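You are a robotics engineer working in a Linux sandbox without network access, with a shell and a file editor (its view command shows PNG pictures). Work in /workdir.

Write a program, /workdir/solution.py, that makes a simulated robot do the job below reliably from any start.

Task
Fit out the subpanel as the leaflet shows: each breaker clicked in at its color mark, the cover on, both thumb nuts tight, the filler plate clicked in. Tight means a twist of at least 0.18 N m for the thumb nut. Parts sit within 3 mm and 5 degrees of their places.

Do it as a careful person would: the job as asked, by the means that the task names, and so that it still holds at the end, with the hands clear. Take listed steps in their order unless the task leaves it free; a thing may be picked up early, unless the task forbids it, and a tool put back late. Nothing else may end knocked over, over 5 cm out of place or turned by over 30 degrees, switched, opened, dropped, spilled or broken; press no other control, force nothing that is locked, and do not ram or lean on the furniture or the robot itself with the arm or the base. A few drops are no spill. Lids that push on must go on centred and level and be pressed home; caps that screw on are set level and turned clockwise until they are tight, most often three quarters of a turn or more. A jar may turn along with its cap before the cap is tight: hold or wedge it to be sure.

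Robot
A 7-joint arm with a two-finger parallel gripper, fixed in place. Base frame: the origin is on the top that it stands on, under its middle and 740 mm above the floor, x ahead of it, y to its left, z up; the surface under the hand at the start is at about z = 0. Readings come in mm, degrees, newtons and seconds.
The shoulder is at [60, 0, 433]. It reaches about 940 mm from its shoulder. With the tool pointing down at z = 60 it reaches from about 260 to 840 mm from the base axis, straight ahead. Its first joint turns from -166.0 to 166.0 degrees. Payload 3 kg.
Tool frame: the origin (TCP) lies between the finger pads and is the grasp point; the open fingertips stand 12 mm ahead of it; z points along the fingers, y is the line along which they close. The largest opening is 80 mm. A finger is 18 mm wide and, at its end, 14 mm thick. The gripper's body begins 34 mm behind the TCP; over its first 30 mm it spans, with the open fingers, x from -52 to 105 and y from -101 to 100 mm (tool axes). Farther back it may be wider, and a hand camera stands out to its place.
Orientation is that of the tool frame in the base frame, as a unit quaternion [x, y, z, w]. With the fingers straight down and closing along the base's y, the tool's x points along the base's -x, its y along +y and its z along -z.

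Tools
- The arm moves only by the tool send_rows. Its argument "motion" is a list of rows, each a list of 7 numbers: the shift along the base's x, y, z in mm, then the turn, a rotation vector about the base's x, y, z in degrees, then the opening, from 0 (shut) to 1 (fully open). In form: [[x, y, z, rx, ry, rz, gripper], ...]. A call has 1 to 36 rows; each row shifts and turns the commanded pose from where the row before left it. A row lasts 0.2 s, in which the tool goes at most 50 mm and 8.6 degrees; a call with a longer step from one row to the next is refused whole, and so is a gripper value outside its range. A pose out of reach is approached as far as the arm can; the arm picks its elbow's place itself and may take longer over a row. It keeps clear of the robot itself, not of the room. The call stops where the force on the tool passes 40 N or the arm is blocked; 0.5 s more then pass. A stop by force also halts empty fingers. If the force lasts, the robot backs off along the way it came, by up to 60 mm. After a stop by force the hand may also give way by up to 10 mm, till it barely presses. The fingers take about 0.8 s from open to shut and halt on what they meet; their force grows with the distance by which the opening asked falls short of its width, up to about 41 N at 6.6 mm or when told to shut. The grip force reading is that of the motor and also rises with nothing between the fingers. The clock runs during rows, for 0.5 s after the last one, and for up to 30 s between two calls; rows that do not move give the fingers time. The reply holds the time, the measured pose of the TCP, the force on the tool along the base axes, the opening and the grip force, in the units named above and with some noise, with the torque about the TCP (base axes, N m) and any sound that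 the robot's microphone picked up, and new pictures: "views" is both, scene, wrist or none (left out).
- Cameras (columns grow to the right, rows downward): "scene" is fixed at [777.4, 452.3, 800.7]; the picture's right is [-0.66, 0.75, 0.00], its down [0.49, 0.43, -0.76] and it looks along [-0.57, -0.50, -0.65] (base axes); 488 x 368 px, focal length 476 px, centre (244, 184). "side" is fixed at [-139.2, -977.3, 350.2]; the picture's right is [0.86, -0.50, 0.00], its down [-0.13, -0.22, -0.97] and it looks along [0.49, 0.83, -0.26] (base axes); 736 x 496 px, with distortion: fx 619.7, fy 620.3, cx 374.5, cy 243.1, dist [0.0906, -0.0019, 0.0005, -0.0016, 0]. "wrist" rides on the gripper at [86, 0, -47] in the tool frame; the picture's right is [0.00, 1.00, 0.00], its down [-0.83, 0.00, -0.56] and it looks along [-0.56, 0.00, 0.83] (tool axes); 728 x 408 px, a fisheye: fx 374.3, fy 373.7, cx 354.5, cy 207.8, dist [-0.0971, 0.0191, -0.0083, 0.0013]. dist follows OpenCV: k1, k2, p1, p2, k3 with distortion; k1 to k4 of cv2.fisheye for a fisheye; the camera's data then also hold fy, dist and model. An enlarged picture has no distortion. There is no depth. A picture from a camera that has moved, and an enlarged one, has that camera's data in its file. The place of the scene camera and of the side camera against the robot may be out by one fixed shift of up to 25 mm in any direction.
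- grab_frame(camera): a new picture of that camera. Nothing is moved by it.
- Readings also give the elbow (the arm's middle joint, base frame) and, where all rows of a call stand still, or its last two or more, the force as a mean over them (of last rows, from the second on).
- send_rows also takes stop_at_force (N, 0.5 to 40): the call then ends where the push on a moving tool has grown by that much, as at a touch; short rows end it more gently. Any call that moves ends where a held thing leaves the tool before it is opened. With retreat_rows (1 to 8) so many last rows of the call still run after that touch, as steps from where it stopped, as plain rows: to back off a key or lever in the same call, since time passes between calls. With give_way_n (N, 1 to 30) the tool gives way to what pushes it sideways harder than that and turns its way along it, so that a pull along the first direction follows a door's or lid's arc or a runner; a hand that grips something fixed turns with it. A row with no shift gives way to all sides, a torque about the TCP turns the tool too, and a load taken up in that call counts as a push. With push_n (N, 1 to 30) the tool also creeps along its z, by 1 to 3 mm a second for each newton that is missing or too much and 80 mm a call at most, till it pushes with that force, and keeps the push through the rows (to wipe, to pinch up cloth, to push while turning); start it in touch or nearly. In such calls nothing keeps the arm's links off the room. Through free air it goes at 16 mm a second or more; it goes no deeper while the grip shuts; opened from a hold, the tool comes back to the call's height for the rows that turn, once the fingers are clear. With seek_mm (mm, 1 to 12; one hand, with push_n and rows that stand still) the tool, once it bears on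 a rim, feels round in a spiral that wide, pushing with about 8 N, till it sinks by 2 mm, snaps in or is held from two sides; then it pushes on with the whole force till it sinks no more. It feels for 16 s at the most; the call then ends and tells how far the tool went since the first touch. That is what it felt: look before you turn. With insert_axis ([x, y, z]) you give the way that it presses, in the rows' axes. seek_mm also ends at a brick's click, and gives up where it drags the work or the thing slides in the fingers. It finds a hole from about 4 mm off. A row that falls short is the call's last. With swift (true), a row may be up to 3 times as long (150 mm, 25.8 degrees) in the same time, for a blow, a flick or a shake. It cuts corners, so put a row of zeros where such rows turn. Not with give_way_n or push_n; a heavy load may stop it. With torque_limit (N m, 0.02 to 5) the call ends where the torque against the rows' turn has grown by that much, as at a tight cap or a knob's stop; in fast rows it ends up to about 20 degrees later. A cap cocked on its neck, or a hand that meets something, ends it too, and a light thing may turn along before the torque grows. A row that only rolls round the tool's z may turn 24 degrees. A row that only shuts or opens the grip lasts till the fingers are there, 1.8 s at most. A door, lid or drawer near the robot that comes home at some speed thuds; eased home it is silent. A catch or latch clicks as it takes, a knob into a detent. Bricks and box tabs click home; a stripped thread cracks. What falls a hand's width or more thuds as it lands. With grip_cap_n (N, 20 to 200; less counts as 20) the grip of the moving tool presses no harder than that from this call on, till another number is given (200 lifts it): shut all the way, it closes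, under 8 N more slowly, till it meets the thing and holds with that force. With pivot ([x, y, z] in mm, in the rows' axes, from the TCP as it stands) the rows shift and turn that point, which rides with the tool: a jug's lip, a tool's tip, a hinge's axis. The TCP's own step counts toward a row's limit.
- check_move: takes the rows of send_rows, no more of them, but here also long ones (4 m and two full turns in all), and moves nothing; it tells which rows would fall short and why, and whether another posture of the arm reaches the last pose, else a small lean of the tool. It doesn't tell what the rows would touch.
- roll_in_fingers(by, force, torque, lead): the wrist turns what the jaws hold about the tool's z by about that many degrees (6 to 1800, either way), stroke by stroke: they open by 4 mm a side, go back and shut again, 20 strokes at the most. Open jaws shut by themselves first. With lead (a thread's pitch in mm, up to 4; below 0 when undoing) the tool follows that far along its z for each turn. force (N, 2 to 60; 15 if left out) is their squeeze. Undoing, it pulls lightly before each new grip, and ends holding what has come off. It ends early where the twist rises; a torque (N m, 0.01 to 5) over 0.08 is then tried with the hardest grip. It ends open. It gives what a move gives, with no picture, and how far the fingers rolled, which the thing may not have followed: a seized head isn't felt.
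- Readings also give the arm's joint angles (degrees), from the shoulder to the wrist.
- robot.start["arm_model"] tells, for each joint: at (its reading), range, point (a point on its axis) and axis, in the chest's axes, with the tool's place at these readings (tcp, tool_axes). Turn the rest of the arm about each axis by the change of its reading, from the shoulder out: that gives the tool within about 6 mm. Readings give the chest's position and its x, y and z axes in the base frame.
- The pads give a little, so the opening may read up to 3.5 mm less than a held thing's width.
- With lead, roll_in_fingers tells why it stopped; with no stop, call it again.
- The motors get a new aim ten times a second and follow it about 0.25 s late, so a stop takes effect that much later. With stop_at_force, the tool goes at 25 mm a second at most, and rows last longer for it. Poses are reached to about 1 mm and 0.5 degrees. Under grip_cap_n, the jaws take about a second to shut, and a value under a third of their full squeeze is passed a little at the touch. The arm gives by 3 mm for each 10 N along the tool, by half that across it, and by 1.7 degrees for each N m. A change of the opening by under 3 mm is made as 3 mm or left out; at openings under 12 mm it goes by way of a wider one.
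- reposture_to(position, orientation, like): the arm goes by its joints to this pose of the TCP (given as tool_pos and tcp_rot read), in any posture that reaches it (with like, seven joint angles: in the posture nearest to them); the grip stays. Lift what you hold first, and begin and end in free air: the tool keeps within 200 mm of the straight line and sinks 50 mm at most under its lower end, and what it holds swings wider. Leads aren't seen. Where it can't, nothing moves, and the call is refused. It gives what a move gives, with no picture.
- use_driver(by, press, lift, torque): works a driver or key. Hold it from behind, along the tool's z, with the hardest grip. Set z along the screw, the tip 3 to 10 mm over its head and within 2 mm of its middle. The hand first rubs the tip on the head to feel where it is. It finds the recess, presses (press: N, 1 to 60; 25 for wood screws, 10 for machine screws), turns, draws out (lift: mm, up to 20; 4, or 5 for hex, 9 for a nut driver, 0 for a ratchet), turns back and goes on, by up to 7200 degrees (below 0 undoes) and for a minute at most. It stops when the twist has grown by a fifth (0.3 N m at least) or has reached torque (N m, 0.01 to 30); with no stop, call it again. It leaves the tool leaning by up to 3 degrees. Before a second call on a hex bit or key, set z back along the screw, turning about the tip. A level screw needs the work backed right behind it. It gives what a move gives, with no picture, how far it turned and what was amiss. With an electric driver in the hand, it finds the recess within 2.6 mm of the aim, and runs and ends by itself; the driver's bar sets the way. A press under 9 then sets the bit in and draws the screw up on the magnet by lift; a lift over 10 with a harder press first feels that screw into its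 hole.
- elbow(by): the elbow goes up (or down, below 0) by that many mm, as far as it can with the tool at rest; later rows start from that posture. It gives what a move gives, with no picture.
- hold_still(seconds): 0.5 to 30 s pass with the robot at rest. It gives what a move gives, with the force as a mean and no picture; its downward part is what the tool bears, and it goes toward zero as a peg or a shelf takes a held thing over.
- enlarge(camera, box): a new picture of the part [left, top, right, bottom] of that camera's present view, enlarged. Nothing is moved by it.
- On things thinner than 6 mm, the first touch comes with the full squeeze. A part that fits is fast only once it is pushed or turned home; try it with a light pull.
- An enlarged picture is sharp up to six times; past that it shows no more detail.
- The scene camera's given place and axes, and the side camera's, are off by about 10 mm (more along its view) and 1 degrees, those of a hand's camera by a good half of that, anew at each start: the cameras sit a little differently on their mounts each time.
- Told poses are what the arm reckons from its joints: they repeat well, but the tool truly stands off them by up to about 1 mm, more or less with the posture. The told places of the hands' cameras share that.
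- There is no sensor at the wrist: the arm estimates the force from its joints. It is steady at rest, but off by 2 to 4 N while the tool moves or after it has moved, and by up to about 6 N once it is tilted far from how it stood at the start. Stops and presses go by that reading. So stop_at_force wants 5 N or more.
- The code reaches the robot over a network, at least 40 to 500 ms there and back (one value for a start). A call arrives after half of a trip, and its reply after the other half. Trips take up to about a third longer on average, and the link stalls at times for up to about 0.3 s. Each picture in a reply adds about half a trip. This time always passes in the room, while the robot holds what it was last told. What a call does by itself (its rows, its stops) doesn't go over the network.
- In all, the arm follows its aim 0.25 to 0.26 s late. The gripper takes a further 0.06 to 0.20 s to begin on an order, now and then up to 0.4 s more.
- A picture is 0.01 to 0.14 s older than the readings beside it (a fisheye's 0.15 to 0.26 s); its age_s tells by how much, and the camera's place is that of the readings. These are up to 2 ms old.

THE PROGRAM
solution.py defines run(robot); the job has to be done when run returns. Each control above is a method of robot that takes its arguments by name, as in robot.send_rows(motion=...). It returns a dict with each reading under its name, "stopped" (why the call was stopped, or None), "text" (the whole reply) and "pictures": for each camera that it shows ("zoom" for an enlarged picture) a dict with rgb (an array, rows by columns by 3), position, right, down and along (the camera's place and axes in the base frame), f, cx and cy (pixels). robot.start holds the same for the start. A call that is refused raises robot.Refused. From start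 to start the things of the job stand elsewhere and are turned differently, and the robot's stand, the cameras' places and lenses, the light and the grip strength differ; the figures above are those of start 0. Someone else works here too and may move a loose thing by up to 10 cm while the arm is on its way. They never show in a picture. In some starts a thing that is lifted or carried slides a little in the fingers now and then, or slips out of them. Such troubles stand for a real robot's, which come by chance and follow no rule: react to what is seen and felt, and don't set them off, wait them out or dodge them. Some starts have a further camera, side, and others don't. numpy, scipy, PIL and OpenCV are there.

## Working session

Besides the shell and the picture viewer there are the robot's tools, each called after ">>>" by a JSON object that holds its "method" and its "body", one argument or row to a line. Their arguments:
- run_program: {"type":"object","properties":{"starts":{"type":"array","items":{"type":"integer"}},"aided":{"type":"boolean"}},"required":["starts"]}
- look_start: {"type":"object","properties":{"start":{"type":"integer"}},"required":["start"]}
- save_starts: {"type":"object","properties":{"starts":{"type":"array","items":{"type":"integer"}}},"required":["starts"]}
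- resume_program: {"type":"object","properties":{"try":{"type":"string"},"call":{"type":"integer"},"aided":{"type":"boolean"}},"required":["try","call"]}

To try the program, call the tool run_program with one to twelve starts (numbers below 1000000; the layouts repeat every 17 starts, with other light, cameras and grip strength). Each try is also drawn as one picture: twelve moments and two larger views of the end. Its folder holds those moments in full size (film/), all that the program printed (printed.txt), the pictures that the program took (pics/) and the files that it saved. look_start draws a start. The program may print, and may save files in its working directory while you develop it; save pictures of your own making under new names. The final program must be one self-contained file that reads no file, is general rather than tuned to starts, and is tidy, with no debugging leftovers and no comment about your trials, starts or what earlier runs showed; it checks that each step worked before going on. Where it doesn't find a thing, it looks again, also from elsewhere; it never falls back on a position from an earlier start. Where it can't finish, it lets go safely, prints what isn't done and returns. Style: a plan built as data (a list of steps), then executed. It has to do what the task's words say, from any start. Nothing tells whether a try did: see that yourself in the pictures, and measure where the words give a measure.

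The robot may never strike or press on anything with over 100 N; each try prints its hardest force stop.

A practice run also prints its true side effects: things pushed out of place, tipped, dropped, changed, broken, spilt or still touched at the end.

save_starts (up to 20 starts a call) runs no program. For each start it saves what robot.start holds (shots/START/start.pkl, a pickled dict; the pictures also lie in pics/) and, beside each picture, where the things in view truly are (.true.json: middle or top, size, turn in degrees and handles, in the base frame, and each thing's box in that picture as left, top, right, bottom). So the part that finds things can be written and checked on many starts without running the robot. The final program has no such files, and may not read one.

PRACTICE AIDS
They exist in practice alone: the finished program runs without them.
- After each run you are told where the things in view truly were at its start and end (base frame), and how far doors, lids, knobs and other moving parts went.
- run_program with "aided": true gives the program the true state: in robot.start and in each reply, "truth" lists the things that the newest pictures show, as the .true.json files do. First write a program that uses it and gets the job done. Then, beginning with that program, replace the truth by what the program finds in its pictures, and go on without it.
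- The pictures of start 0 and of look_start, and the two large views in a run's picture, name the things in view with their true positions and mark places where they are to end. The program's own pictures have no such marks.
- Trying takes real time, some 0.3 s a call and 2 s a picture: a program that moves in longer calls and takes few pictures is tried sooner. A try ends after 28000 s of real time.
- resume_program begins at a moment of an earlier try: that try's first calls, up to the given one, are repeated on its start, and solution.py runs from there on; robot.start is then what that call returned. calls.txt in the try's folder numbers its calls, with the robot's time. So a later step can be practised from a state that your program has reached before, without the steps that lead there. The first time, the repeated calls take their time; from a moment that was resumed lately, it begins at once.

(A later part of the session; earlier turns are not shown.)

View /workdir/pics.png

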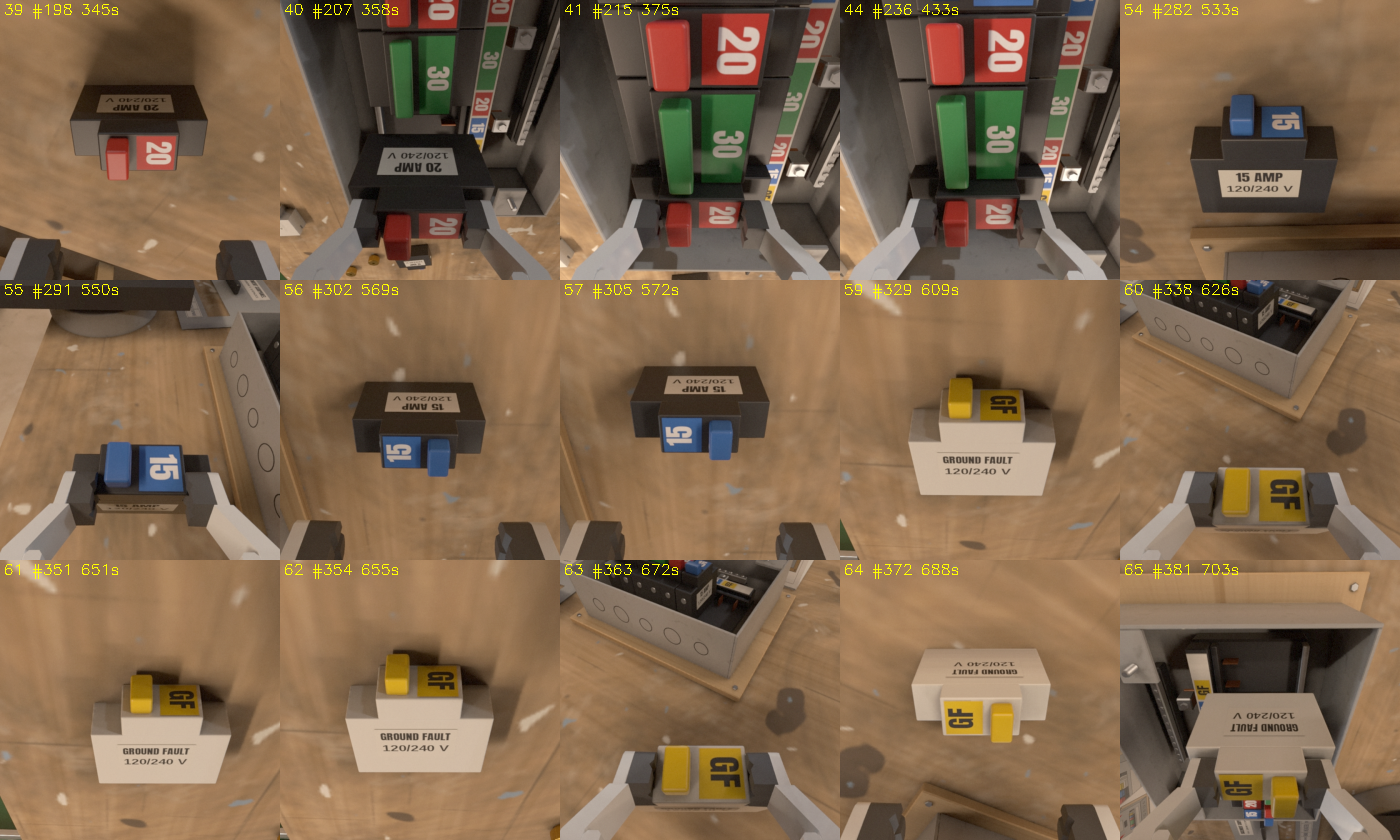

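```bash
cd /workdir && python3 pics.py 030_start4017 | tr '|' '\n' | tail -n 24 | tr '\n' '|'; echo; python3 pics.py 030_start4019 | tr '|' '\n' | sed -n '44,66p' | tr '\n' '|'
```

```text
 66:#447 754s [612, 52, 138] | 67:#456 770s [532, 125, 251] | 68:#466 785s [440, 126, 182] | 69:#484 808s [441, 126, 183] | 70:#487 810s [448, 138, 182] | 71:#496 822s [342, 281, 216] | 72:#511 844s [98, 342, 183] | 73:#520 860s [437, 337, 194] | 74:#532 875s [848, 251, 201] | 75:#541 893s [140, 363, 210] | 76:#551 910s [-10, 400, 183] | 77:#560 924s [160, 373, 179] | 78:#722 1146s [890, 205, 216] | 79:#732 1166s [131, 400, 226] | 80:#742 1182s [-11, 400, 182] | 81:#751 1197s [370, 372, 179] | 82:#835 1325s [811, 401, 200] | 83:#848 1349s W[509, 335, 561] | 84:#849 1350s [509, 335, 561] | 85:#850 1352s [509, 335, 561] | 86:#854 1364s [541, 566, 182] | 87:#863 1379s [32, 474, 166] | 88:#873 1399s [1, 357, 182] | 89:#882 1414s [354, 281, 200]|
 44:#281 484s [57, -349, 182] | 45:#290 496s [278, -287, 216] | 46:#306 526s [288, -469, 183] | 47:#315 540s [112, -494, 148] | 48:#325 557s [-37, -374, 162] | 49:#334 572s [125, -389, 246] | 50:#345 589s [26, -332, 183] | 51:#354 602s [278, -140, 216] | 52:#369 624s [263, 292, 182] | 53:#378 640s [337, -64, 194] | 54:#390 656s [124, -538, 183] | 55:#399 673s [373, 40, 179] | 56:#532 862s [105, -638, 182] | 57:#541 878s [284, -254, 180] | 58:#557 911s W[252, -462, 601] | 59:#558 912s [252, -462, 601] | 60:#559 914s [252, -462, 601] | 61:#560 916s [252, -462, 601] | 62:#563 920s W[198, -332, 561] | 63:#566 924s W[81, -500, 600] | 64:#567 925s [81, -500, 600] | 65:#568 927s [81, -500, 600] | 66:#569 928s [81, -500, 600] |
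```

```bash
cd /workdir && ls && wc -l src/*.py solution.py && cat opt.json && cat mk.sh
```

```text
ba.py
crop.py
dev.py
e1.py
e2.py
e3.py
e4.py
e5.py
e6.py
ed1.py
ed2.py
ed3.py
ed4.py
ed5.py
ed6.py
edge.py
edge_0_1_2_3_4_5_6_7.txt
edge_8_9_10_11_12_13_14_15_16.txt
ex.py
exp_base.py
exp_hand.py
exp_nut.py
exp_press.py
exp_press2.py
fake.py
fitdev.py
head.py
id1.txt
id2.txt
idall.py
idt.png
idt.py
kin.py
layouts.pkl
lg.sh
lib0.py
lint.py
mk.sh
mont.py
nuts.py
opt.json
ortho.png
ortho.py
pics
pics.png
pics.py
runs
sd.py
shots
snaps.sh
solution.py
src
src_025
start0
sub.py
t1.py
t10.py
t11.py
t12.py
t13.py
t14.py
t15.py
t16.py
t17.py
t18.py
t2.py
t3.py
t4.py
t5.py
t6.py
t7.py
t8.py
t9.py
tri.py
truth.py
v
wrap.py
x0.npy
   109 src/a_geom.py
   307 src/b_arm.py
   148 src/c_shapes.py
    61 src/c_view.py
   169 src/d_find.py
   134 src/e_hand.py
   323 src/f_plan.py
   225 src/g_look.py
   378 src/h_job.py
  1854 solution.py
  3708 total
{"state":"/workdir/runs/025_start3021/state_398.pkl","exp":"/workdir/exp_nut.py"}
#!/bin/bash
cat src/[a-h]_*.py $@ > solution.py
```

```bash
cd /workdir && cat src/a_geom.py src/b_arm.py
```

```text
"""Fits out the subpanel: six breakers, the cover, two thumb nuts and the filler plate.

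The wrist camera surveys the bench and measures each part again before it is taken. A part that lies on
its side is stood up on a bare spot first. The job itself is the list of steps that build_plan returns.
"""

import math
from collections import Counter
from collections.abc import Callable
from contextlib import suppress
from dataclasses import dataclass
from functools import cache, cached_property
from itertools import chain, islice, product

import cv2
import numpy as np
from scipy.optimize import least_squares
from scipy.sparse.csgraph import dijkstra
from scipy.spatial.transform import Rotation

# --------------------------------------------------------------------------
# Poses: 4x4 matrices, millimetres and degrees
# --------------------------------------------------------------------------

UP = np.array([0.0, 0.0, 1.0])


def pose(position=(0, 0, 0), turn=None):
    out = np.eye(4)
    out[:3, 3] = position
    if turn is not None:
        out[:3, :3] = turn
    return out


def shift(x=0.0, y=0.0, z=0.0):
    return pose((x, y, z))


def twist(vector):
    """The pose of a shift (first three numbers) and a rotation vector (last three)."""
    return pose(vector[:3], cv2.Rodrigues(np.radians(np.asarray(vector[3:6], float)))[0])


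def turn(axis, degrees):
    vector = np.zeros(6)
    vector[3 + "xyz".index(axis)] = degrees
    return twist(vector)


def flat(x, y, yaw, z=0.0):
    return shift(x, y, z) @ turn("z", yaw)


def inv(T):
    return pose(-T[:3, :3].T @ T[:3, 3], T[:3, :3].T)


def apply(T, points):
    return np.asarray(points, float) @ T[:3, :3].T + T[:3, 3]


def rotvec(matrix):
    return Rotation.from_matrix(matrix).as_rotvec(degrees=True)


def apart(A, B):
    """Distance and angle between two poses."""
    return np.linalg.norm(A[:3, 3] - B[:3, 3]), np.linalg.norm(rotvec(A[:3, :3] @ B[:3, :3].T))


def between(A, B, share):
    spin = twist(np.r_[0, 0, 0, share * rotvec(B[:3, :3] @ A[:3, :3].T)])
    return pose(A[:3, 3] + share * (B[:3, 3] - A[:3, 3]), spin[:3, :3] @ A[:3, :3])


def yaw_of(T):
    return math.degrees(math.atan2(T[1, 0], T[0, 0]))


def unit(v):
    v = np.asarray(v, float)
    return v / np.maximum(np.linalg.norm(v, axis=-1, keepdims=True), 1e-12)


def square_up(matrix):
    u, _, vt = np.linalg.svd(matrix)
    return u @ vt


def box(x0, x1, y0, y1, z0, z1):
    return np.array([[x0, y0, z0], [x1, y1, z1]], float)


def corners(b):
    return np.array([[b[i, 0], b[j, 1], b[k, 2]] for i in (0, 1) for j in (0, 1) for k in (0, 1)])


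def rays_blocked(eye, points, boxes, slack=0.35):
    """Whether the line of sight from eye to each point passes through one of the boxes."""
    blocked = np.zeros(len(points), bool)
    ray = points - eye
    ray = np.where(np.abs(ray) < 1e-9, 1e-9, ray)
    for lo, hi in boxes:
        trim = np.minimum(slack, (hi - lo) / 3)
        a, b = (lo + trim - eye) / ray, (hi - trim - eye) / ray
        enter, leave = np.minimum(a, b).max(1), np.maximum(a, b).min(1)
        blocked |= (enter < leave) & (enter < 1) & (leave > 0)
    return blocked


# --------------------------------------------------------------------------
# The arm: kinematics and clearance
# --------------------------------------------------------------------------

SHOULDER = np.array([60.0, 0.0, 433.0])
UPPER_ARM = np.array([82.5, 0.0, 316.0])
FOREARM = np.array([-82.5, 0.0, 384.0])
WRIST = np.array([-88.0, 0.0, 207.0])
# The elbow is kept short of straight, and the wrist from folding back on the forearm.
JOINT_RANGE = np.array([[-164, 164], [-99, 99], [-164, 164], [33, 173.5],
                        [-164, 164], [-33, 125], [-209, 119]], float)
TOOL_DOWN = pose(turn=np.diag([-1.0, 1.0, -1.0]))
FINGERTIP = 12.0
FULL_GAP = 80.0

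# Balls round the links: (frame, x, y, z, radius), the frames as in link_frames.
LINK_BALLS = np.array([
    (0, 0, 60, 0, 64), (0, 0, -60, 0, 64),
    (1, 0, 0, 110, 64), (1, 0, 0, 190, 64), (1, 35, 0, 265, 64),
    (2, 0, 52, 0, 60), (2, 0, -52, 0, 60), (2, -55, 0, 65, 60),
    (2, -82.5, 0, 130, 60), (2, -82.5, 0, 175, 56),
    (3, 0, 55, -165, 42), (3, 0, 80, -115, 36), (3, 0, 85, -62, 40),
    (3, 0, 75, 0, 53), (3, 0, 15, 0, 53),
    (4, -45, 0, 0, 56), (4, -88, 0, -38, 52), (4, -88, 0, 15, 52), (4, -88, 0, 70, 50)])
UPPER_BALLS, LOWER_BALLS = slice(0, 4), slice(9, None)
TRUNK_BALLS = np.array([(60, 0, z, 67) for z in (125, 170, 215, 260, 305, 350, 395)]
                       + [(-20, 0, 130, 80)], float)


def about_z(angle):
    c, s, o = np.cos(angle), np.sin(angle), np.zeros_like(angle)
    return np.stack([c, -s, o, s, c, o, o, o, o + 1], -1).reshape(*np.shape(angle), 3, 3)


def about_y(angle):
    c, s, o = np.cos(angle), np.sin(angle), np.zeros_like(angle)
    return np.stack([c, o, s, o, o + 1, o, -s, o, c], -1).reshape(*np.shape(angle), 3, 3)


def link_frames(joints):
    """Frames of the turret, upper arm, forearm, both wrist links and the tool."""
    a = np.radians(np.asarray(joints, float))
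    z, y = about_z(a), about_y(a)
    out = np.zeros((*a.shape[:-1], 6, 4, 4))
    R, p = out[..., :3, :3], out[..., :3, 3]
    out[..., 3, 3] = 1
    R[..., 0, :, :] = z[..., 0, :, :]
    R[..., 1, :, :] = z[..., 0, :, :] @ y[..., 1, :, :] @ z[..., 2, :, :]
    for k, spin in ((2, y), (3, z), (4, y), (5, z)):
        R[..., k, :, :] = R[..., k - 1, :, :] @ spin[..., k + 1, :, :]
    p[..., 0, :] = p[..., 1, :] = SHOULDER
    p[..., 2, :] = SHOULDER + R[..., 1, :, :] @ UPPER_ARM
    p[..., 3, :] = p[..., 4, :] = p[..., 2, :] + R[..., 2, :, :] @ FOREARM
    p[..., 5, :] = p[..., 4, :] + R[..., 4, :, :] @ WRIST
    return out


def tool_at(joints):
    return link_frames(joints)[..., 5, :, :]


def joint_slack(joints):
    return np.minimum(joints - JOINT_RANGE[:, 0], JOINT_RANGE[:, 1] - joints).min(-1)


def postures(T, step=5.0):
    """The postures that put the tool at T, in closed form for a sweep of the last joint."""
    roll = np.arange(JOINT_RANGE[6, 0] + 1, JOINT_RANGE[6, 1], step)
    wrist = T[:3, :3] @ about_z(-np.radians(roll))
    span = T[:3, 3] - wrist @ WRIST - SHOULDER
    upper, lower = np.linalg.norm(UPPER_ARM), np.linalg.norm(FOREARM)
    cosine = ((span ** 2).sum(1) - upper ** 2 - lower ** 2) / (2 * upper * lower)
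    a4 = (np.arccos(np.clip(cosine, -1, 1)) + math.atan2(UPPER_ARM[0], UPPER_ARM[2])
          - math.atan2(FOREARM[0], FOREARM[2]))
    in_forearm = UPPER_ARM @ about_y(a4) + FOREARM
    in_wrist = np.einsum("nji,nj->ni", wrist, span)
    ratio = in_forearm[:, 2] / np.hypot(in_wrist[:, 0], in_wrist[:, 2])
    solvable = (np.abs(cosine) < 1) & (np.abs(ratio) < 1)
    found = []
    for bend in (1, -1):
        a6 = bend * np.arccos(np.clip(ratio, -1, 1)) - np.arctan2(in_wrist[:, 0], in_wrist[:, 2])
        between_links = np.einsum("nij,nj->ni", about_y(a6), in_wrist)
        a5 = np.arctan2(0, in_forearm[:, 0]) - np.arctan2(between_links[:, 1], between_links[:, 0])
        arm = wrist @ about_y(-a6) @ about_z(-a5) @ about_y(-a4)
        for lean in (1, -1):
            a1 = np.arctan2(lean * arm[:, 1, 2], lean * arm[:, 0, 2])
            a2 = lean * np.arccos(np.clip(arm[:, 2, 2], -1, 1))
            a3 = np.arctan2(lean * arm[:, 2, 1], -lean * arm[:, 2, 0])
            angles = (np.degrees(np.stack([a1, a2, a3, a4, a5, a6], 1)) + 180) % 360 - 180
            found.append(np.c_[angles, roll][solvable])
    found = np.concatenate(found)
    return found[joint_slack(found) > 0]


def jacobian(frames):
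    """Metres and radians of the tool per radian of each joint."""
    link, axis = [0, 0, 1, 2, 3, 4, 5], [2, 1, 2, 1, 2, 1, 2]
    axes = np.stack([frames[..., k, :3, a] for k, a in zip(link, axis)], -2)
    origins = frames[..., :3, 3]
    lever = origins[..., 5:, :] - origins[..., link, :]
    return np.swapaxes(np.concatenate([np.cross(axes, lever) / 1000, axes], -1), -1, -2)


def fill_in(waypoints, length=20.0, angle=6.0):
    """Tool poses in short steps along the straight lines between the waypoints."""
    poses = [waypoints[0]]
    for A, B in zip(waypoints, waypoints[1:]):
        distance, swing = apart(A, B)
        count = int(max(distance / length, swing / angle)) + 1
        poses += [between(A, B, k / count) for k in range(1, count + 1)]
    return np.array(poses)


def follow(starts, poses):
    """For each start from which the arm can take the tool through the poses, the postures passed.

    The arm takes the least joint motion that does each step, and does without a joint that is at its end."""
    joints = np.array(starts, float).reshape(-1, 7)
    passed, alive = np.zeros((len(joints), len(poses), 7)), np.arange(len(joints))
    for k, aim in enumerate(poses):
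        before, free = joints, np.ones(joints.shape, bool)
        for attempt in range(4):
            frames = link_frames(joints)
            spin = aim[:3, :3] @ np.swapaxes(frames[:, 5, :3, :3], 1, 2)
            error = np.c_[(aim[:3, 3] - frames[:, 5, :3, 3]) / 1000,
                          (spin - np.swapaxes(spin, 1, 2))[:, [2, 0, 1], [1, 2, 0]] / 2]
            close = np.abs(error).max(1) < 0.003
            if attempt and close.all():
                break
            J = jacobian(frames) * free[:, None]
            Jt = np.swapaxes(J, 1, 2)
            wanted = joints + np.degrees(Jt @ np.linalg.solve(J @ Jt + 1e-6 * np.eye(6), error[..., None]))[..., 0]
            joints = np.clip(wanted, *JOINT_RANGE.T)
            free &= joints == wanted
        good = close & (np.abs(joints - before).max(1) < 25)
        joints, alive = joints[good], alive[good]
        if not len(alive):
            break
        passed[alive, k] = joints
    return passed[alive]


def control(joints):
    """How far a posture is from a singular one."""
    return np.linalg.svd(jacobian(link_frames(joints)), compute_uv=False)[..., -1]


def awkwardness(joints):
    """A posture's cost: joints near their stops, a low elbow, a twisted arm, poor control."""
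    slack = np.minimum(joints - JOINT_RANGE[:, 0], JOINT_RANGE[:, 1] - joints)
    elbow = link_frames(joints)[..., 2, 2, 3]
    return ((np.maximum(0, 16 - slack) ** 2).sum(-1) / 8 + (760 - elbow) / 12
            + np.abs(joints[..., 2]) / 8 + np.abs(joints[..., 4]) / 25
            + np.maximum(0, 0.1 - control(joints)) * 300)


class Solids:
    """A set of oriented boxes."""

    def __init__(self, *placed):
        """Each argument is a pose and a list of boxes in its frame."""
        pairs = [(T, b) for T, boxes in placed for b in boxes]
        self.frames = np.array([T @ pose(b.mean(0)) for T, b in pairs]).reshape(-1, 4, 4)
        self.halves = np.array([(b[1] - b[0]) / 2 for _, b in pairs]).reshape(-1, 3)

    def __add__(self, other):
        out = Solids()
        out.frames = np.concatenate([self.frames, other.frames])
        out.halves = np.concatenate([self.halves, other.halves])
        return out

    def point_gap(self, points):
        """Distance from each point to the nearest box."""
        local = np.einsum("mji,...mj->...mi", self.frames[:, :3, :3],
                          points[..., None, :] - self.frames[:, :3, 3])
        outside = np.maximum(np.abs(local) - self.halves, 0)
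        return np.linalg.norm(outside, axis=-1).min(-1, initial=1e3)

    def lowest(self, poses):
        """Height of the lowest corner with the set at each pose."""
        placed = poses[:, None] @ self.frames
        drop = (np.abs(placed[..., 2, :3]) * self.halves).sum(-1)
        return (placed[..., 2, 3] - drop).min(1, initial=1e3)

    def gap(self, poses, other):
        """A lower bound of the distance to another set with this one at each pose."""
        placed = poses[:, None] @ self.frames
        far = np.einsum("mji,nkmj->nkmi", other.frames[:, :3, :3],
                        placed[:, :, None, :3, 3] - other.frames[:, :3, 3])
        gaps = (np.linalg.norm(np.maximum(np.abs(far) - other.halves, 0), axis=-1)
                - np.linalg.norm(self.halves, axis=1)[:, None])
        n, k, m = np.nonzero(gaps < 45)
        if len(n):
            mine = np.swapaxes(placed[n, k, :3, :3], 1, 2)
            theirs = np.swapaxes(other.frames[m, :3, :3], 1, 2)
            crossed = np.cross(mine[:, :, None], theirs[:, None] + 1e-6).reshape(-1, 9, 3)
            axes = np.concatenate([mine, theirs, unit(crossed)], 1)
            offset = placed[n, k, :3, 3] - other.frames[m, :3, 3]
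            reach = (np.abs(axes @ np.swapaxes(mine, 1, 2)) @ self.halves[k, :, None]
                     + np.abs(axes @ np.swapaxes(theirs, 1, 2)) @ other.halves[m, :, None])
            separation = (np.abs(axes @ offset[:, :, None]) - reach).max((1, 2))
            gaps[n, k, m] = np.where(separation > 0, np.maximum(separation, gaps[n, k, m]), separation)
        return gaps.min((1, 2), initial=1e3)


def finger_boxes(gap):
    half = gap / 2
    one = [box(-9, 9, half, half + 14, -6, FINGERTIP), box(-10, 10, half + 5, half + 20, -16, -6),
           box(-11, 11, half + 5, half + 27, -34, -16)]
    return one + [np.sort(b * [1, -1, 1], axis=0) for b in one]


PALM_BOXES = [box(-22, 22, -101, 101, -62, -34), box(-32, 32, -103, 103, -100, -62),
              box(-53, -20, -18, 18, -83, -40)]
PALM = Solids((np.eye(4), PALM_BOXES + [box(25, 85, -6, 6, -100, -62), box(-42, 42, -97, 0, -152, -105)]),
              (shift(95, 0, -60) @ turn("y", -34), [box(-15, 15, -17, 17, -15, 15)]))
STAND_BOXES = [box(-210, 152, -132, 220, 68, 101), box(-115, 115, -115, 115, 0, 68), box(-210, -130, 135, 215, 100, 1500)]
STAND = Solids((np.eye(4), STAND_BOXES))
TRUNK_BOX = box(-100, 130, -70, 70, 100, 400)


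def fingers(gap):
    return Solids((np.eye(4), finger_boxes(gap)))


def arm_clearance(joints, hand, room):
    """For each posture, how far the links keep from the table, the room and the arm itself.

    hand is what rides on the tool; it is checked against the arm alone."""
    frames = link_frames(joints)
    on = frames[:, LINK_BALLS[:, 0].astype(int)]
    centres = np.einsum("nkij,kj->nki", on[..., :3, :3], LINK_BALLS[:, 1:4]) + on[..., :3, 3]
    radii = LINK_BALLS[:, 4]
    outside = (np.minimum(room.point_gap(centres), centres[..., 2]) - radii).min(1)
    trunk = np.broadcast_to(TRUNK_BALLS[:, :3], (len(joints), len(TRUNK_BALLS), 3))
    body = np.concatenate([trunk, centres[:, UPPER_BALLS]], 1)
    body_radii = np.r_[TRUNK_BALLS[:, 3], radii[UPPER_BALLS]]
    links = (np.linalg.norm(centres[:, LOWER_BALLS, None] - body[:, None], axis=-1)
             - radii[LOWER_BALLS, None] - body_radii).min((1, 2))
    tool = frames[:, 5]
    in_tool = np.einsum("nji,nkj->nki", tool[:, :3, :3], body - tool[:, None, :3, 3])
    return np.minimum(np.minimum(outside, links), (hand.point_gap(in_tool) - body_radii).min(1))


def hand_clearance(poses, hand, room):
    return np.minimum(hand.gap(poses, room), hand.lowest(poses))


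def find_route(start, goal, hand, room):
    """Postures between which the arm can swing by its joints, clear of the room; none if there is no way."""
    ends = np.array([start, goal], float)
    tools = tool_at(ends)
    hand_room = min(25.0, hand_clearance(tools, hand, room).min() - 2)
    arm_room = min(25.0, arm_clearance(ends, hand, room).min() - 3)
    slopes = tools[:, 2, :3]
    leeway = 40 + math.degrees(math.acos(np.clip(slopes[0] @ slopes[1], -1, 1))) / 2
    chance = np.random.default_rng(0)

    def tests(spare):
        return (lambda q: joint_slack(q) > min(9 * spare, joint_slack(ends).min()) - 0.01,
                lambda q: tool_at(q)[:, 2, :3] @ unit(slopes.sum(0)) > math.cos(math.radians(leeway)),
                lambda q: hand_clearance(tool_at(q), hand, room) > hand_room + 15 * spare,
                lambda q: arm_clearance(q, hand, room) > arm_room + 10 * spare)

    def free(a, b):
        path = np.linspace(a, b, int(np.abs(a - b).max() / 2.5) + 3)[1:-1]
        return all(test(path).all() for test in tests(0))

    def scatter(count, spread):
        q = ends[0] + np.clip(chance.uniform(-0.3, 1.3, (count * 25, 1)), 0, 1) * (ends[1] - ends[0])
        untwist = q[:, 2] * np.clip(chance.uniform(-0.5, 1.6, len(q)), 0, 1.3)
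        q += np.outer(untwist, [1, 0, -1, 0, 0, 0, 0])
        q += chance.normal(0, spread, q.shape) * [8, 10, 5, 10, 12, 14, 8]
        for test in tests(1):
            q = q[test(q)][:count * 12]
        return list(q[:count])

    nodes, verdicts = list(ends), {}
    for count, spread in ((0, 0), (1, 0), (40, 1), (60, 1.5), (80, 3), (120, 2)):
        if count == 1:
            nodes += [path[-1] for q, T in zip(ends, tools) for dz in (50, 130)
                      for path in follow(q, fill_in([T, shift(z=dz) @ T]))]
        elif count:
            leeway += 8
            nodes += scatter(count, spread)
        points = np.array(nodes)
        costs = np.linalg.norm((points[:, None] - points) * [1.5, 2, 1, 2, 1, 1.5, 0.7], axis=-1) + 50
        for (i, j), good in verdicts.items():
            costs[i, j] = costs[j, i] = costs[i, j] if good else np.inf
        for _ in range(500):
            length, before = dijkstra(costs, indices=0, return_predecessors=True)
            if not np.isfinite(length[1]):
                break
            route = [1]
            while route[0]:
                route.insert(0, before[route[0]])
            for i, j in list(zip(route, route[1:]))[::-1]:
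                if (i, j) not in verdicts:
                    verdicts[i, j] = verdicts[j, i] = free(nodes[i], nodes[j])
                if not verdicts[i, j]:
                    costs[i, j] = costs[j, i] = np.inf
                    break
            else:
                return [nodes[i] for i in route[1:]]
    return []
```

```bash
cd /workdir && cat src/c_view.py src/c_shapes.py
```

```text
# --------------------------------------------------------------------------
# Pictures
# --------------------------------------------------------------------------

CAMERA_ON_TOOL = shift(86, 0, -47) @ turn("y", -34.2) @ turn("z", 90)


class View:
    """A picture of the wrist camera.

    mount corrects the camera's told place; screens are (pose, boxes) pairs that hide what is behind them."""

    def __init__(self, picture, mount, screens=()):
        self.screens = list(screens)
        self.rgb = picture["rgb"]
        self.size = np.array(self.rgb.shape[1::-1])
        axes = np.array([picture["right"], picture["down"], picture["along"]], float).T
        self.told = pose(picture["position"], square_up(axes))
        self.camera = self.told @ mount
        self.focal = np.array([picture["f"], picture.get("fy", picture["f"])])
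        self.centre = np.array([picture["cx"], picture["cy"]])
        self.fisheye = picture["dist"] if picture.get("model") == "fisheye" else None
        self.smooth = cv2.GaussianBlur(self.rgb.astype(np.float32), (0, 0), 0.8)

    @property
    def eye(self):
        return self.camera[:3, 3]

    def pixels(self, points):
        """Where points in the camera's frame show."""
        if self.fisheye is None:
            return self.centre + self.focal * points[..., :2] / np.maximum(points[..., 2:], 1e-3)
        off_axis = np.maximum(np.linalg.norm(points[..., :2], axis=-1, keepdims=True), 1e-9)
        angle = np.minimum(np.arctan2(off_axis, points[..., 2:]), 1.4)
        bent = angle * np.polyval([*self.fisheye[::-1], 1], angle ** 2)
        return self.centre + self.focal * points[..., :2] * bent / off_axis

    def project(self, points):
        return self.pixels(apply(inv(self.camera), points))

    def shows(self, pixels, margin=3):
        return ((pixels > margin) & (pixels < self.size - 1 - margin)).all(-1)

    def hides(self, points):
        hidden = np.zeros(points.shape[:-1], bool)
        for T, boxes in self.screens:
            back = inv(T)
            blocked = rays_blocked(apply(back, self.eye), apply(back, points.reshape(-1, 3)), boxes, slack=-1.5)
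            hidden |= blocked.reshape(hidden.shape)
        return hidden

    def grain(self, points):
        """Millimetres to a pixel at the points."""
        return np.linalg.norm(points - self.eye, axis=-1) / self.focal[0]

    def sample(self, pixels):
        """Colours at an array of pixels with two leading dimensions."""
        return cv2.remap(self.smooth, pixels.astype(np.float32), None, cv2.INTER_LINEAR,
                         borderMode=cv2.BORDER_REPLICATE)


# --------------------------------------------------------------------------
# The things of the job: boxes and labels, each in a frame on its underside
# --------------------------------------------------------------------------

def outline(b):
    """The edges of a box, or of a flat one."""
    points = np.unique(corners(b), axis=0)
    return [(p, q) for k, p in enumerate(points) for q in points[:k] if (p != q).sum() == 1]


def circle(x, y, z, radius, count=16):
    angles = np.linspace(0, 2 * math.pi, count + 1)
    points = [x, y, z] + radius / math.cos(math.pi / count) * np.c_[np.cos(angles), np.sin(angles), 0 * angles]
    return list(zip(points, points[1:]))


@dataclass
class Pinch:
    """A place for the pads: the axis along which they close, the width there, the point between
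    them, and the height of a ledge that the fingers have to stay above."""
    axis: int
    width: float
    point: tuple
    ledge: float = -math.inf


class Shape:
    """blocks and labels are (paint, box) pairs; a label is a flat box on a block's face.

    extras are boxes to keep clear of that are not looked for; the first pinch is the one for fitting;
    rests are the turns in which the thing lies still, upright first."""

    def __init__(self, blocks, labels=(), lines=None, more_lines=(), extras=(), pinches=(), rests=(),
                 grain=5.0, round=False):
        self.boxes = [b for _, b in blocks]
        self.bounds = np.array([np.min(self.boxes, (0, 1)), np.max(self.boxes, (0, 1))])
        self.middle = self.bounds.mean(0)
        self.bulk = [self.bounds] if round else self.boxes + list(extras)
        self.pinches, self.round = pinches, round
        if lines is None:
            lines = [edge for _, b in (*blocks, *labels) for edge in outline(b)]
        self.edges = np.array([*lines, *more_lines], float)
        spots = [spot for paint, b in blocks for spot in self.face_spots(paint, b, labels, grain)]
        self.spots, self.normals, self.paints = map(np.array, zip(*spots))
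        self.rests = [self.resting(T) for T in rests or [np.eye(4)]]

    def resting(self, T):
        """T's turn, with the middle over the origin and the lowest corner at height zero."""
        lowest = min(apply(T, corners(b))[:, 2].min() for b in self.boxes)
        return shift(*-apply(T, self.middle)[:2], -lowest) @ T

    @staticmethod
    def face_spots(paint, b, labels, grain):
        """Points spread over a block's faces, each with its normal times its area, and its paint."""
        size = b[1] - b[0]
        counts = np.maximum(1, np.round(size / grain)).astype(int)
        ticks = [lo + (np.arange(n) + 0.5) * length / n for lo, length, n in zip(b[0], size, counts)]
        for axis in range(3):
            area = np.delete(size / counts, axis).prod()
            for side, sign in ((0, -1), (1, 1)):
                grid = np.meshgrid(*ticks[:axis], b[side, axis], *ticks[axis + 1:])
                for point in np.stack(grid, -1).reshape(-1, 3):
                    under = [name for name, (lo, hi) in labels if ((point > lo - 0.4) & (point < hi + 0.4)).all()]
                    yield point, sign * area * np.eye(3)[axis], (under or [paint])[-1]


ALL_SIDES = [np.eye(4), turn("y", 90), turn("y", -90), turn("x", 90), turn("x", -90)]
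COLOURS = ("blue", "red", "green", "yellow")
PITCH = 25.4
SHOULDER_TOP, NOSE_TOP, NOSE_HALF = 49.5, 63.5, 21.0


def breaker_shape(colour, poles, body="black", handle_top=74.0):
    half = poles * PITCH / 2 - 0.4
    sides = [("white", box(x, x, -24, 20, 17.6, 41.6)) for x in (-half, half)] if body == "black" else []
    return Shape([(body, box(-half, half, -38, 38, 0, SHOULDER_TOP)),
                  (body, box(-half, half, -NOSE_HALF, NOSE_HALF, SHOULDER_TOP, NOSE_TOP)),
                  (colour, box(3.3 - half, half - 3.3, -16, -5.3, NOSE_TOP, handle_top))],
                 [(colour, box(1.3 - half, half - 1.3, -1, 20.5, 63.8, 63.8)), *sides],
                 pinches=[Pinch(1, 2 * NOSE_HALF, (0, 0, 56.5), SHOULDER_TOP), Pinch(0, 2 * half, (0, 0, 50)),
                          Pinch(2, NOSE_TOP, (0, 10, NOSE_TOP / 2)),
                          *[Pinch(2, SHOULDER_TOP, (0, y, SHOULDER_TOP / 2)) for y in (-33, 33)]],
                 rests=ALL_SIDES)


RIM, SEAT, SLOT_Y, STUD_TOP = 92.0, 40.0, -30.0, 104.0
STUDS = ((-105.0, 62.0), (105.0, 62.0))
COVER_TOP, FILLER_SEAT = 3.0, 88.0
MARKS = (("blue", 1), ("red", 1), ("green", 2), ("red", 1), ("blue", 1), ("yellow", 1))


def slot_x(first, poles=1):
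    return (first + poles / 2 - 4) * PITCH


def panel_shape():
    firsts = np.cumsum([0] + [poles for _, poles in MARKS])
    cells = [(colour, box(slot_x(k, 0) + 1.16, slot_x(k + poles, 0) - 1.16, 18.1, 33.9, 57.4, 57.4))
             for k, (colour, poles) in zip(firsts, MARKS)]
    strip = box(-101.7, 101.7, 17, 35, 50, 57.4)
    walls = [box(-135, 135, y, y + 3, 9, RIM) for y in (-110, 107)] + [box(x, x + 3, -110, 110, 9, RIM) for x in (-135, 132)]
    lugs = [box(x, x + 41.1, 48, 76, RIM - 3, RIM - 0.3) for x in (-132, 90.9)]
    flats = [box(-135, 135, -110, 110, RIM, RIM), box(-132, 132, -107, 107, RIM, RIM),
             *[b.clip(b[1] * [0, 0, 1] - [999, 999, 0]) for b in (strip, *lugs)], *[b for _, b in cells]]
    return Shape([*[("grey", b) for b in walls + lugs], ("black", box(-132, 132, -107, 107, 9, SEAT)), ("white", strip)],
                 cells, lines=[edge for b in flats for edge in outline(b)], grain=12.0,
                 extras=[box(-160, 160, -135, 135, 0, 9), *[box(x - 3, x + 3, y - 3, y + 3, RIM, STUD_TOP) for x, y in STUDS]])


def cover_shape():
    window = box(-102.4, 102.4, -52.2, -7.8, COVER_TOP, COVER_TOP)
    labels = [("white", box(-55, 55, 57, 93, COVER_TOP, COVER_TOP)), ("white", box(-102, 102, -94, -64, COVER_TOP, COVER_TOP))]
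    bar = box(-30, 30, 22, 32, COVER_TOP, 25)
    sheets = [box(-135, 135, -110, -52.2, 0, COVER_TOP), box(-135, 135, -7.8, 110, 0, COVER_TOP),
              *[box(x, x + 32.6, -52.2, -7.8, 0, COVER_TOP) for x in (-135, 102.4)]]
    flats = [box(-135, 135, -110, 110, COVER_TOP, COVER_TOP), window, bar, *[b for _, b in labels]]
    return Shape([*[("grey", b) for b in sheets], ("black", bar)], labels,
                 lines=[edge for b in flats for edge in outline(b)],
                 more_lines=[edge for x, y in STUDS for edge in circle(x, y, COVER_TOP, 3.6, 8)],
                 pinches=[Pinch(1, 10, (0, 27, 17), COVER_TOP)], grain=12.0)


def nut_shape():
    blocks = [box(-9.1, 9.1, -9.1, 9.1, 0, 16)] + [
        b for lo, hi in ((-12.2, -9.1), (9.1, 12.2)) for b in (box(lo, hi, -4.5, 4.5, 0, 16), box(-4.5, 4.5, lo, hi, 0, 16))]
    return Shape([("brass", b) for b in blocks], [("hole", box(-2, 2, -2, 2, z, z)) for z in (0, 16)],
                 lines=[edge for z in (0, 16) for radius, count in ((12.3, 24), (3.25, 12))
                        for edge in circle(0, 0, z, radius, count)],
                 pinches=[Pinch(1, 25, (0, 0, 15))], grain=2.6, round=True)


SHAPES = {
    "blue breaker": breaker_shape("blue", 1),
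    "red breaker": breaker_shape("red", 1, handle_top=75.5),
    "green breaker": breaker_shape("green", 2),
    "yellow breaker": breaker_shape("yellow", 1, body="white"),
    "filler plate": Shape([("black", box(-12.1, 12.1, -21.6, 21.6, 0, 7)), ("black", box(-12.1, 12.1, -26, 26, 7, 9.3)),
                           ("black", box(-10, 10, -2.2, 2.2, 9.3, 24.5))],
                          pinches=[Pinch(1, 4.4, (0, 0, 18), 9.3), Pinch(0, 24.2, (0, 0, 8))],
                          rests=ALL_SIDES[:3], grain=4.0),
    "thumb nut": nut_shape(),
    "cover": cover_shape(),
    "panel": panel_shape(),
    "leaflet": Shape([("paper", box(-210, 210, -152, 152, 0, 2))], lines=outline(box(-210, 210, -152, 152, 2, 2)),
                     extras=[box(-210, 210, -152, 60, -175, 0)], rests=[turn("x", 60.5)], grain=20.0),
}
```

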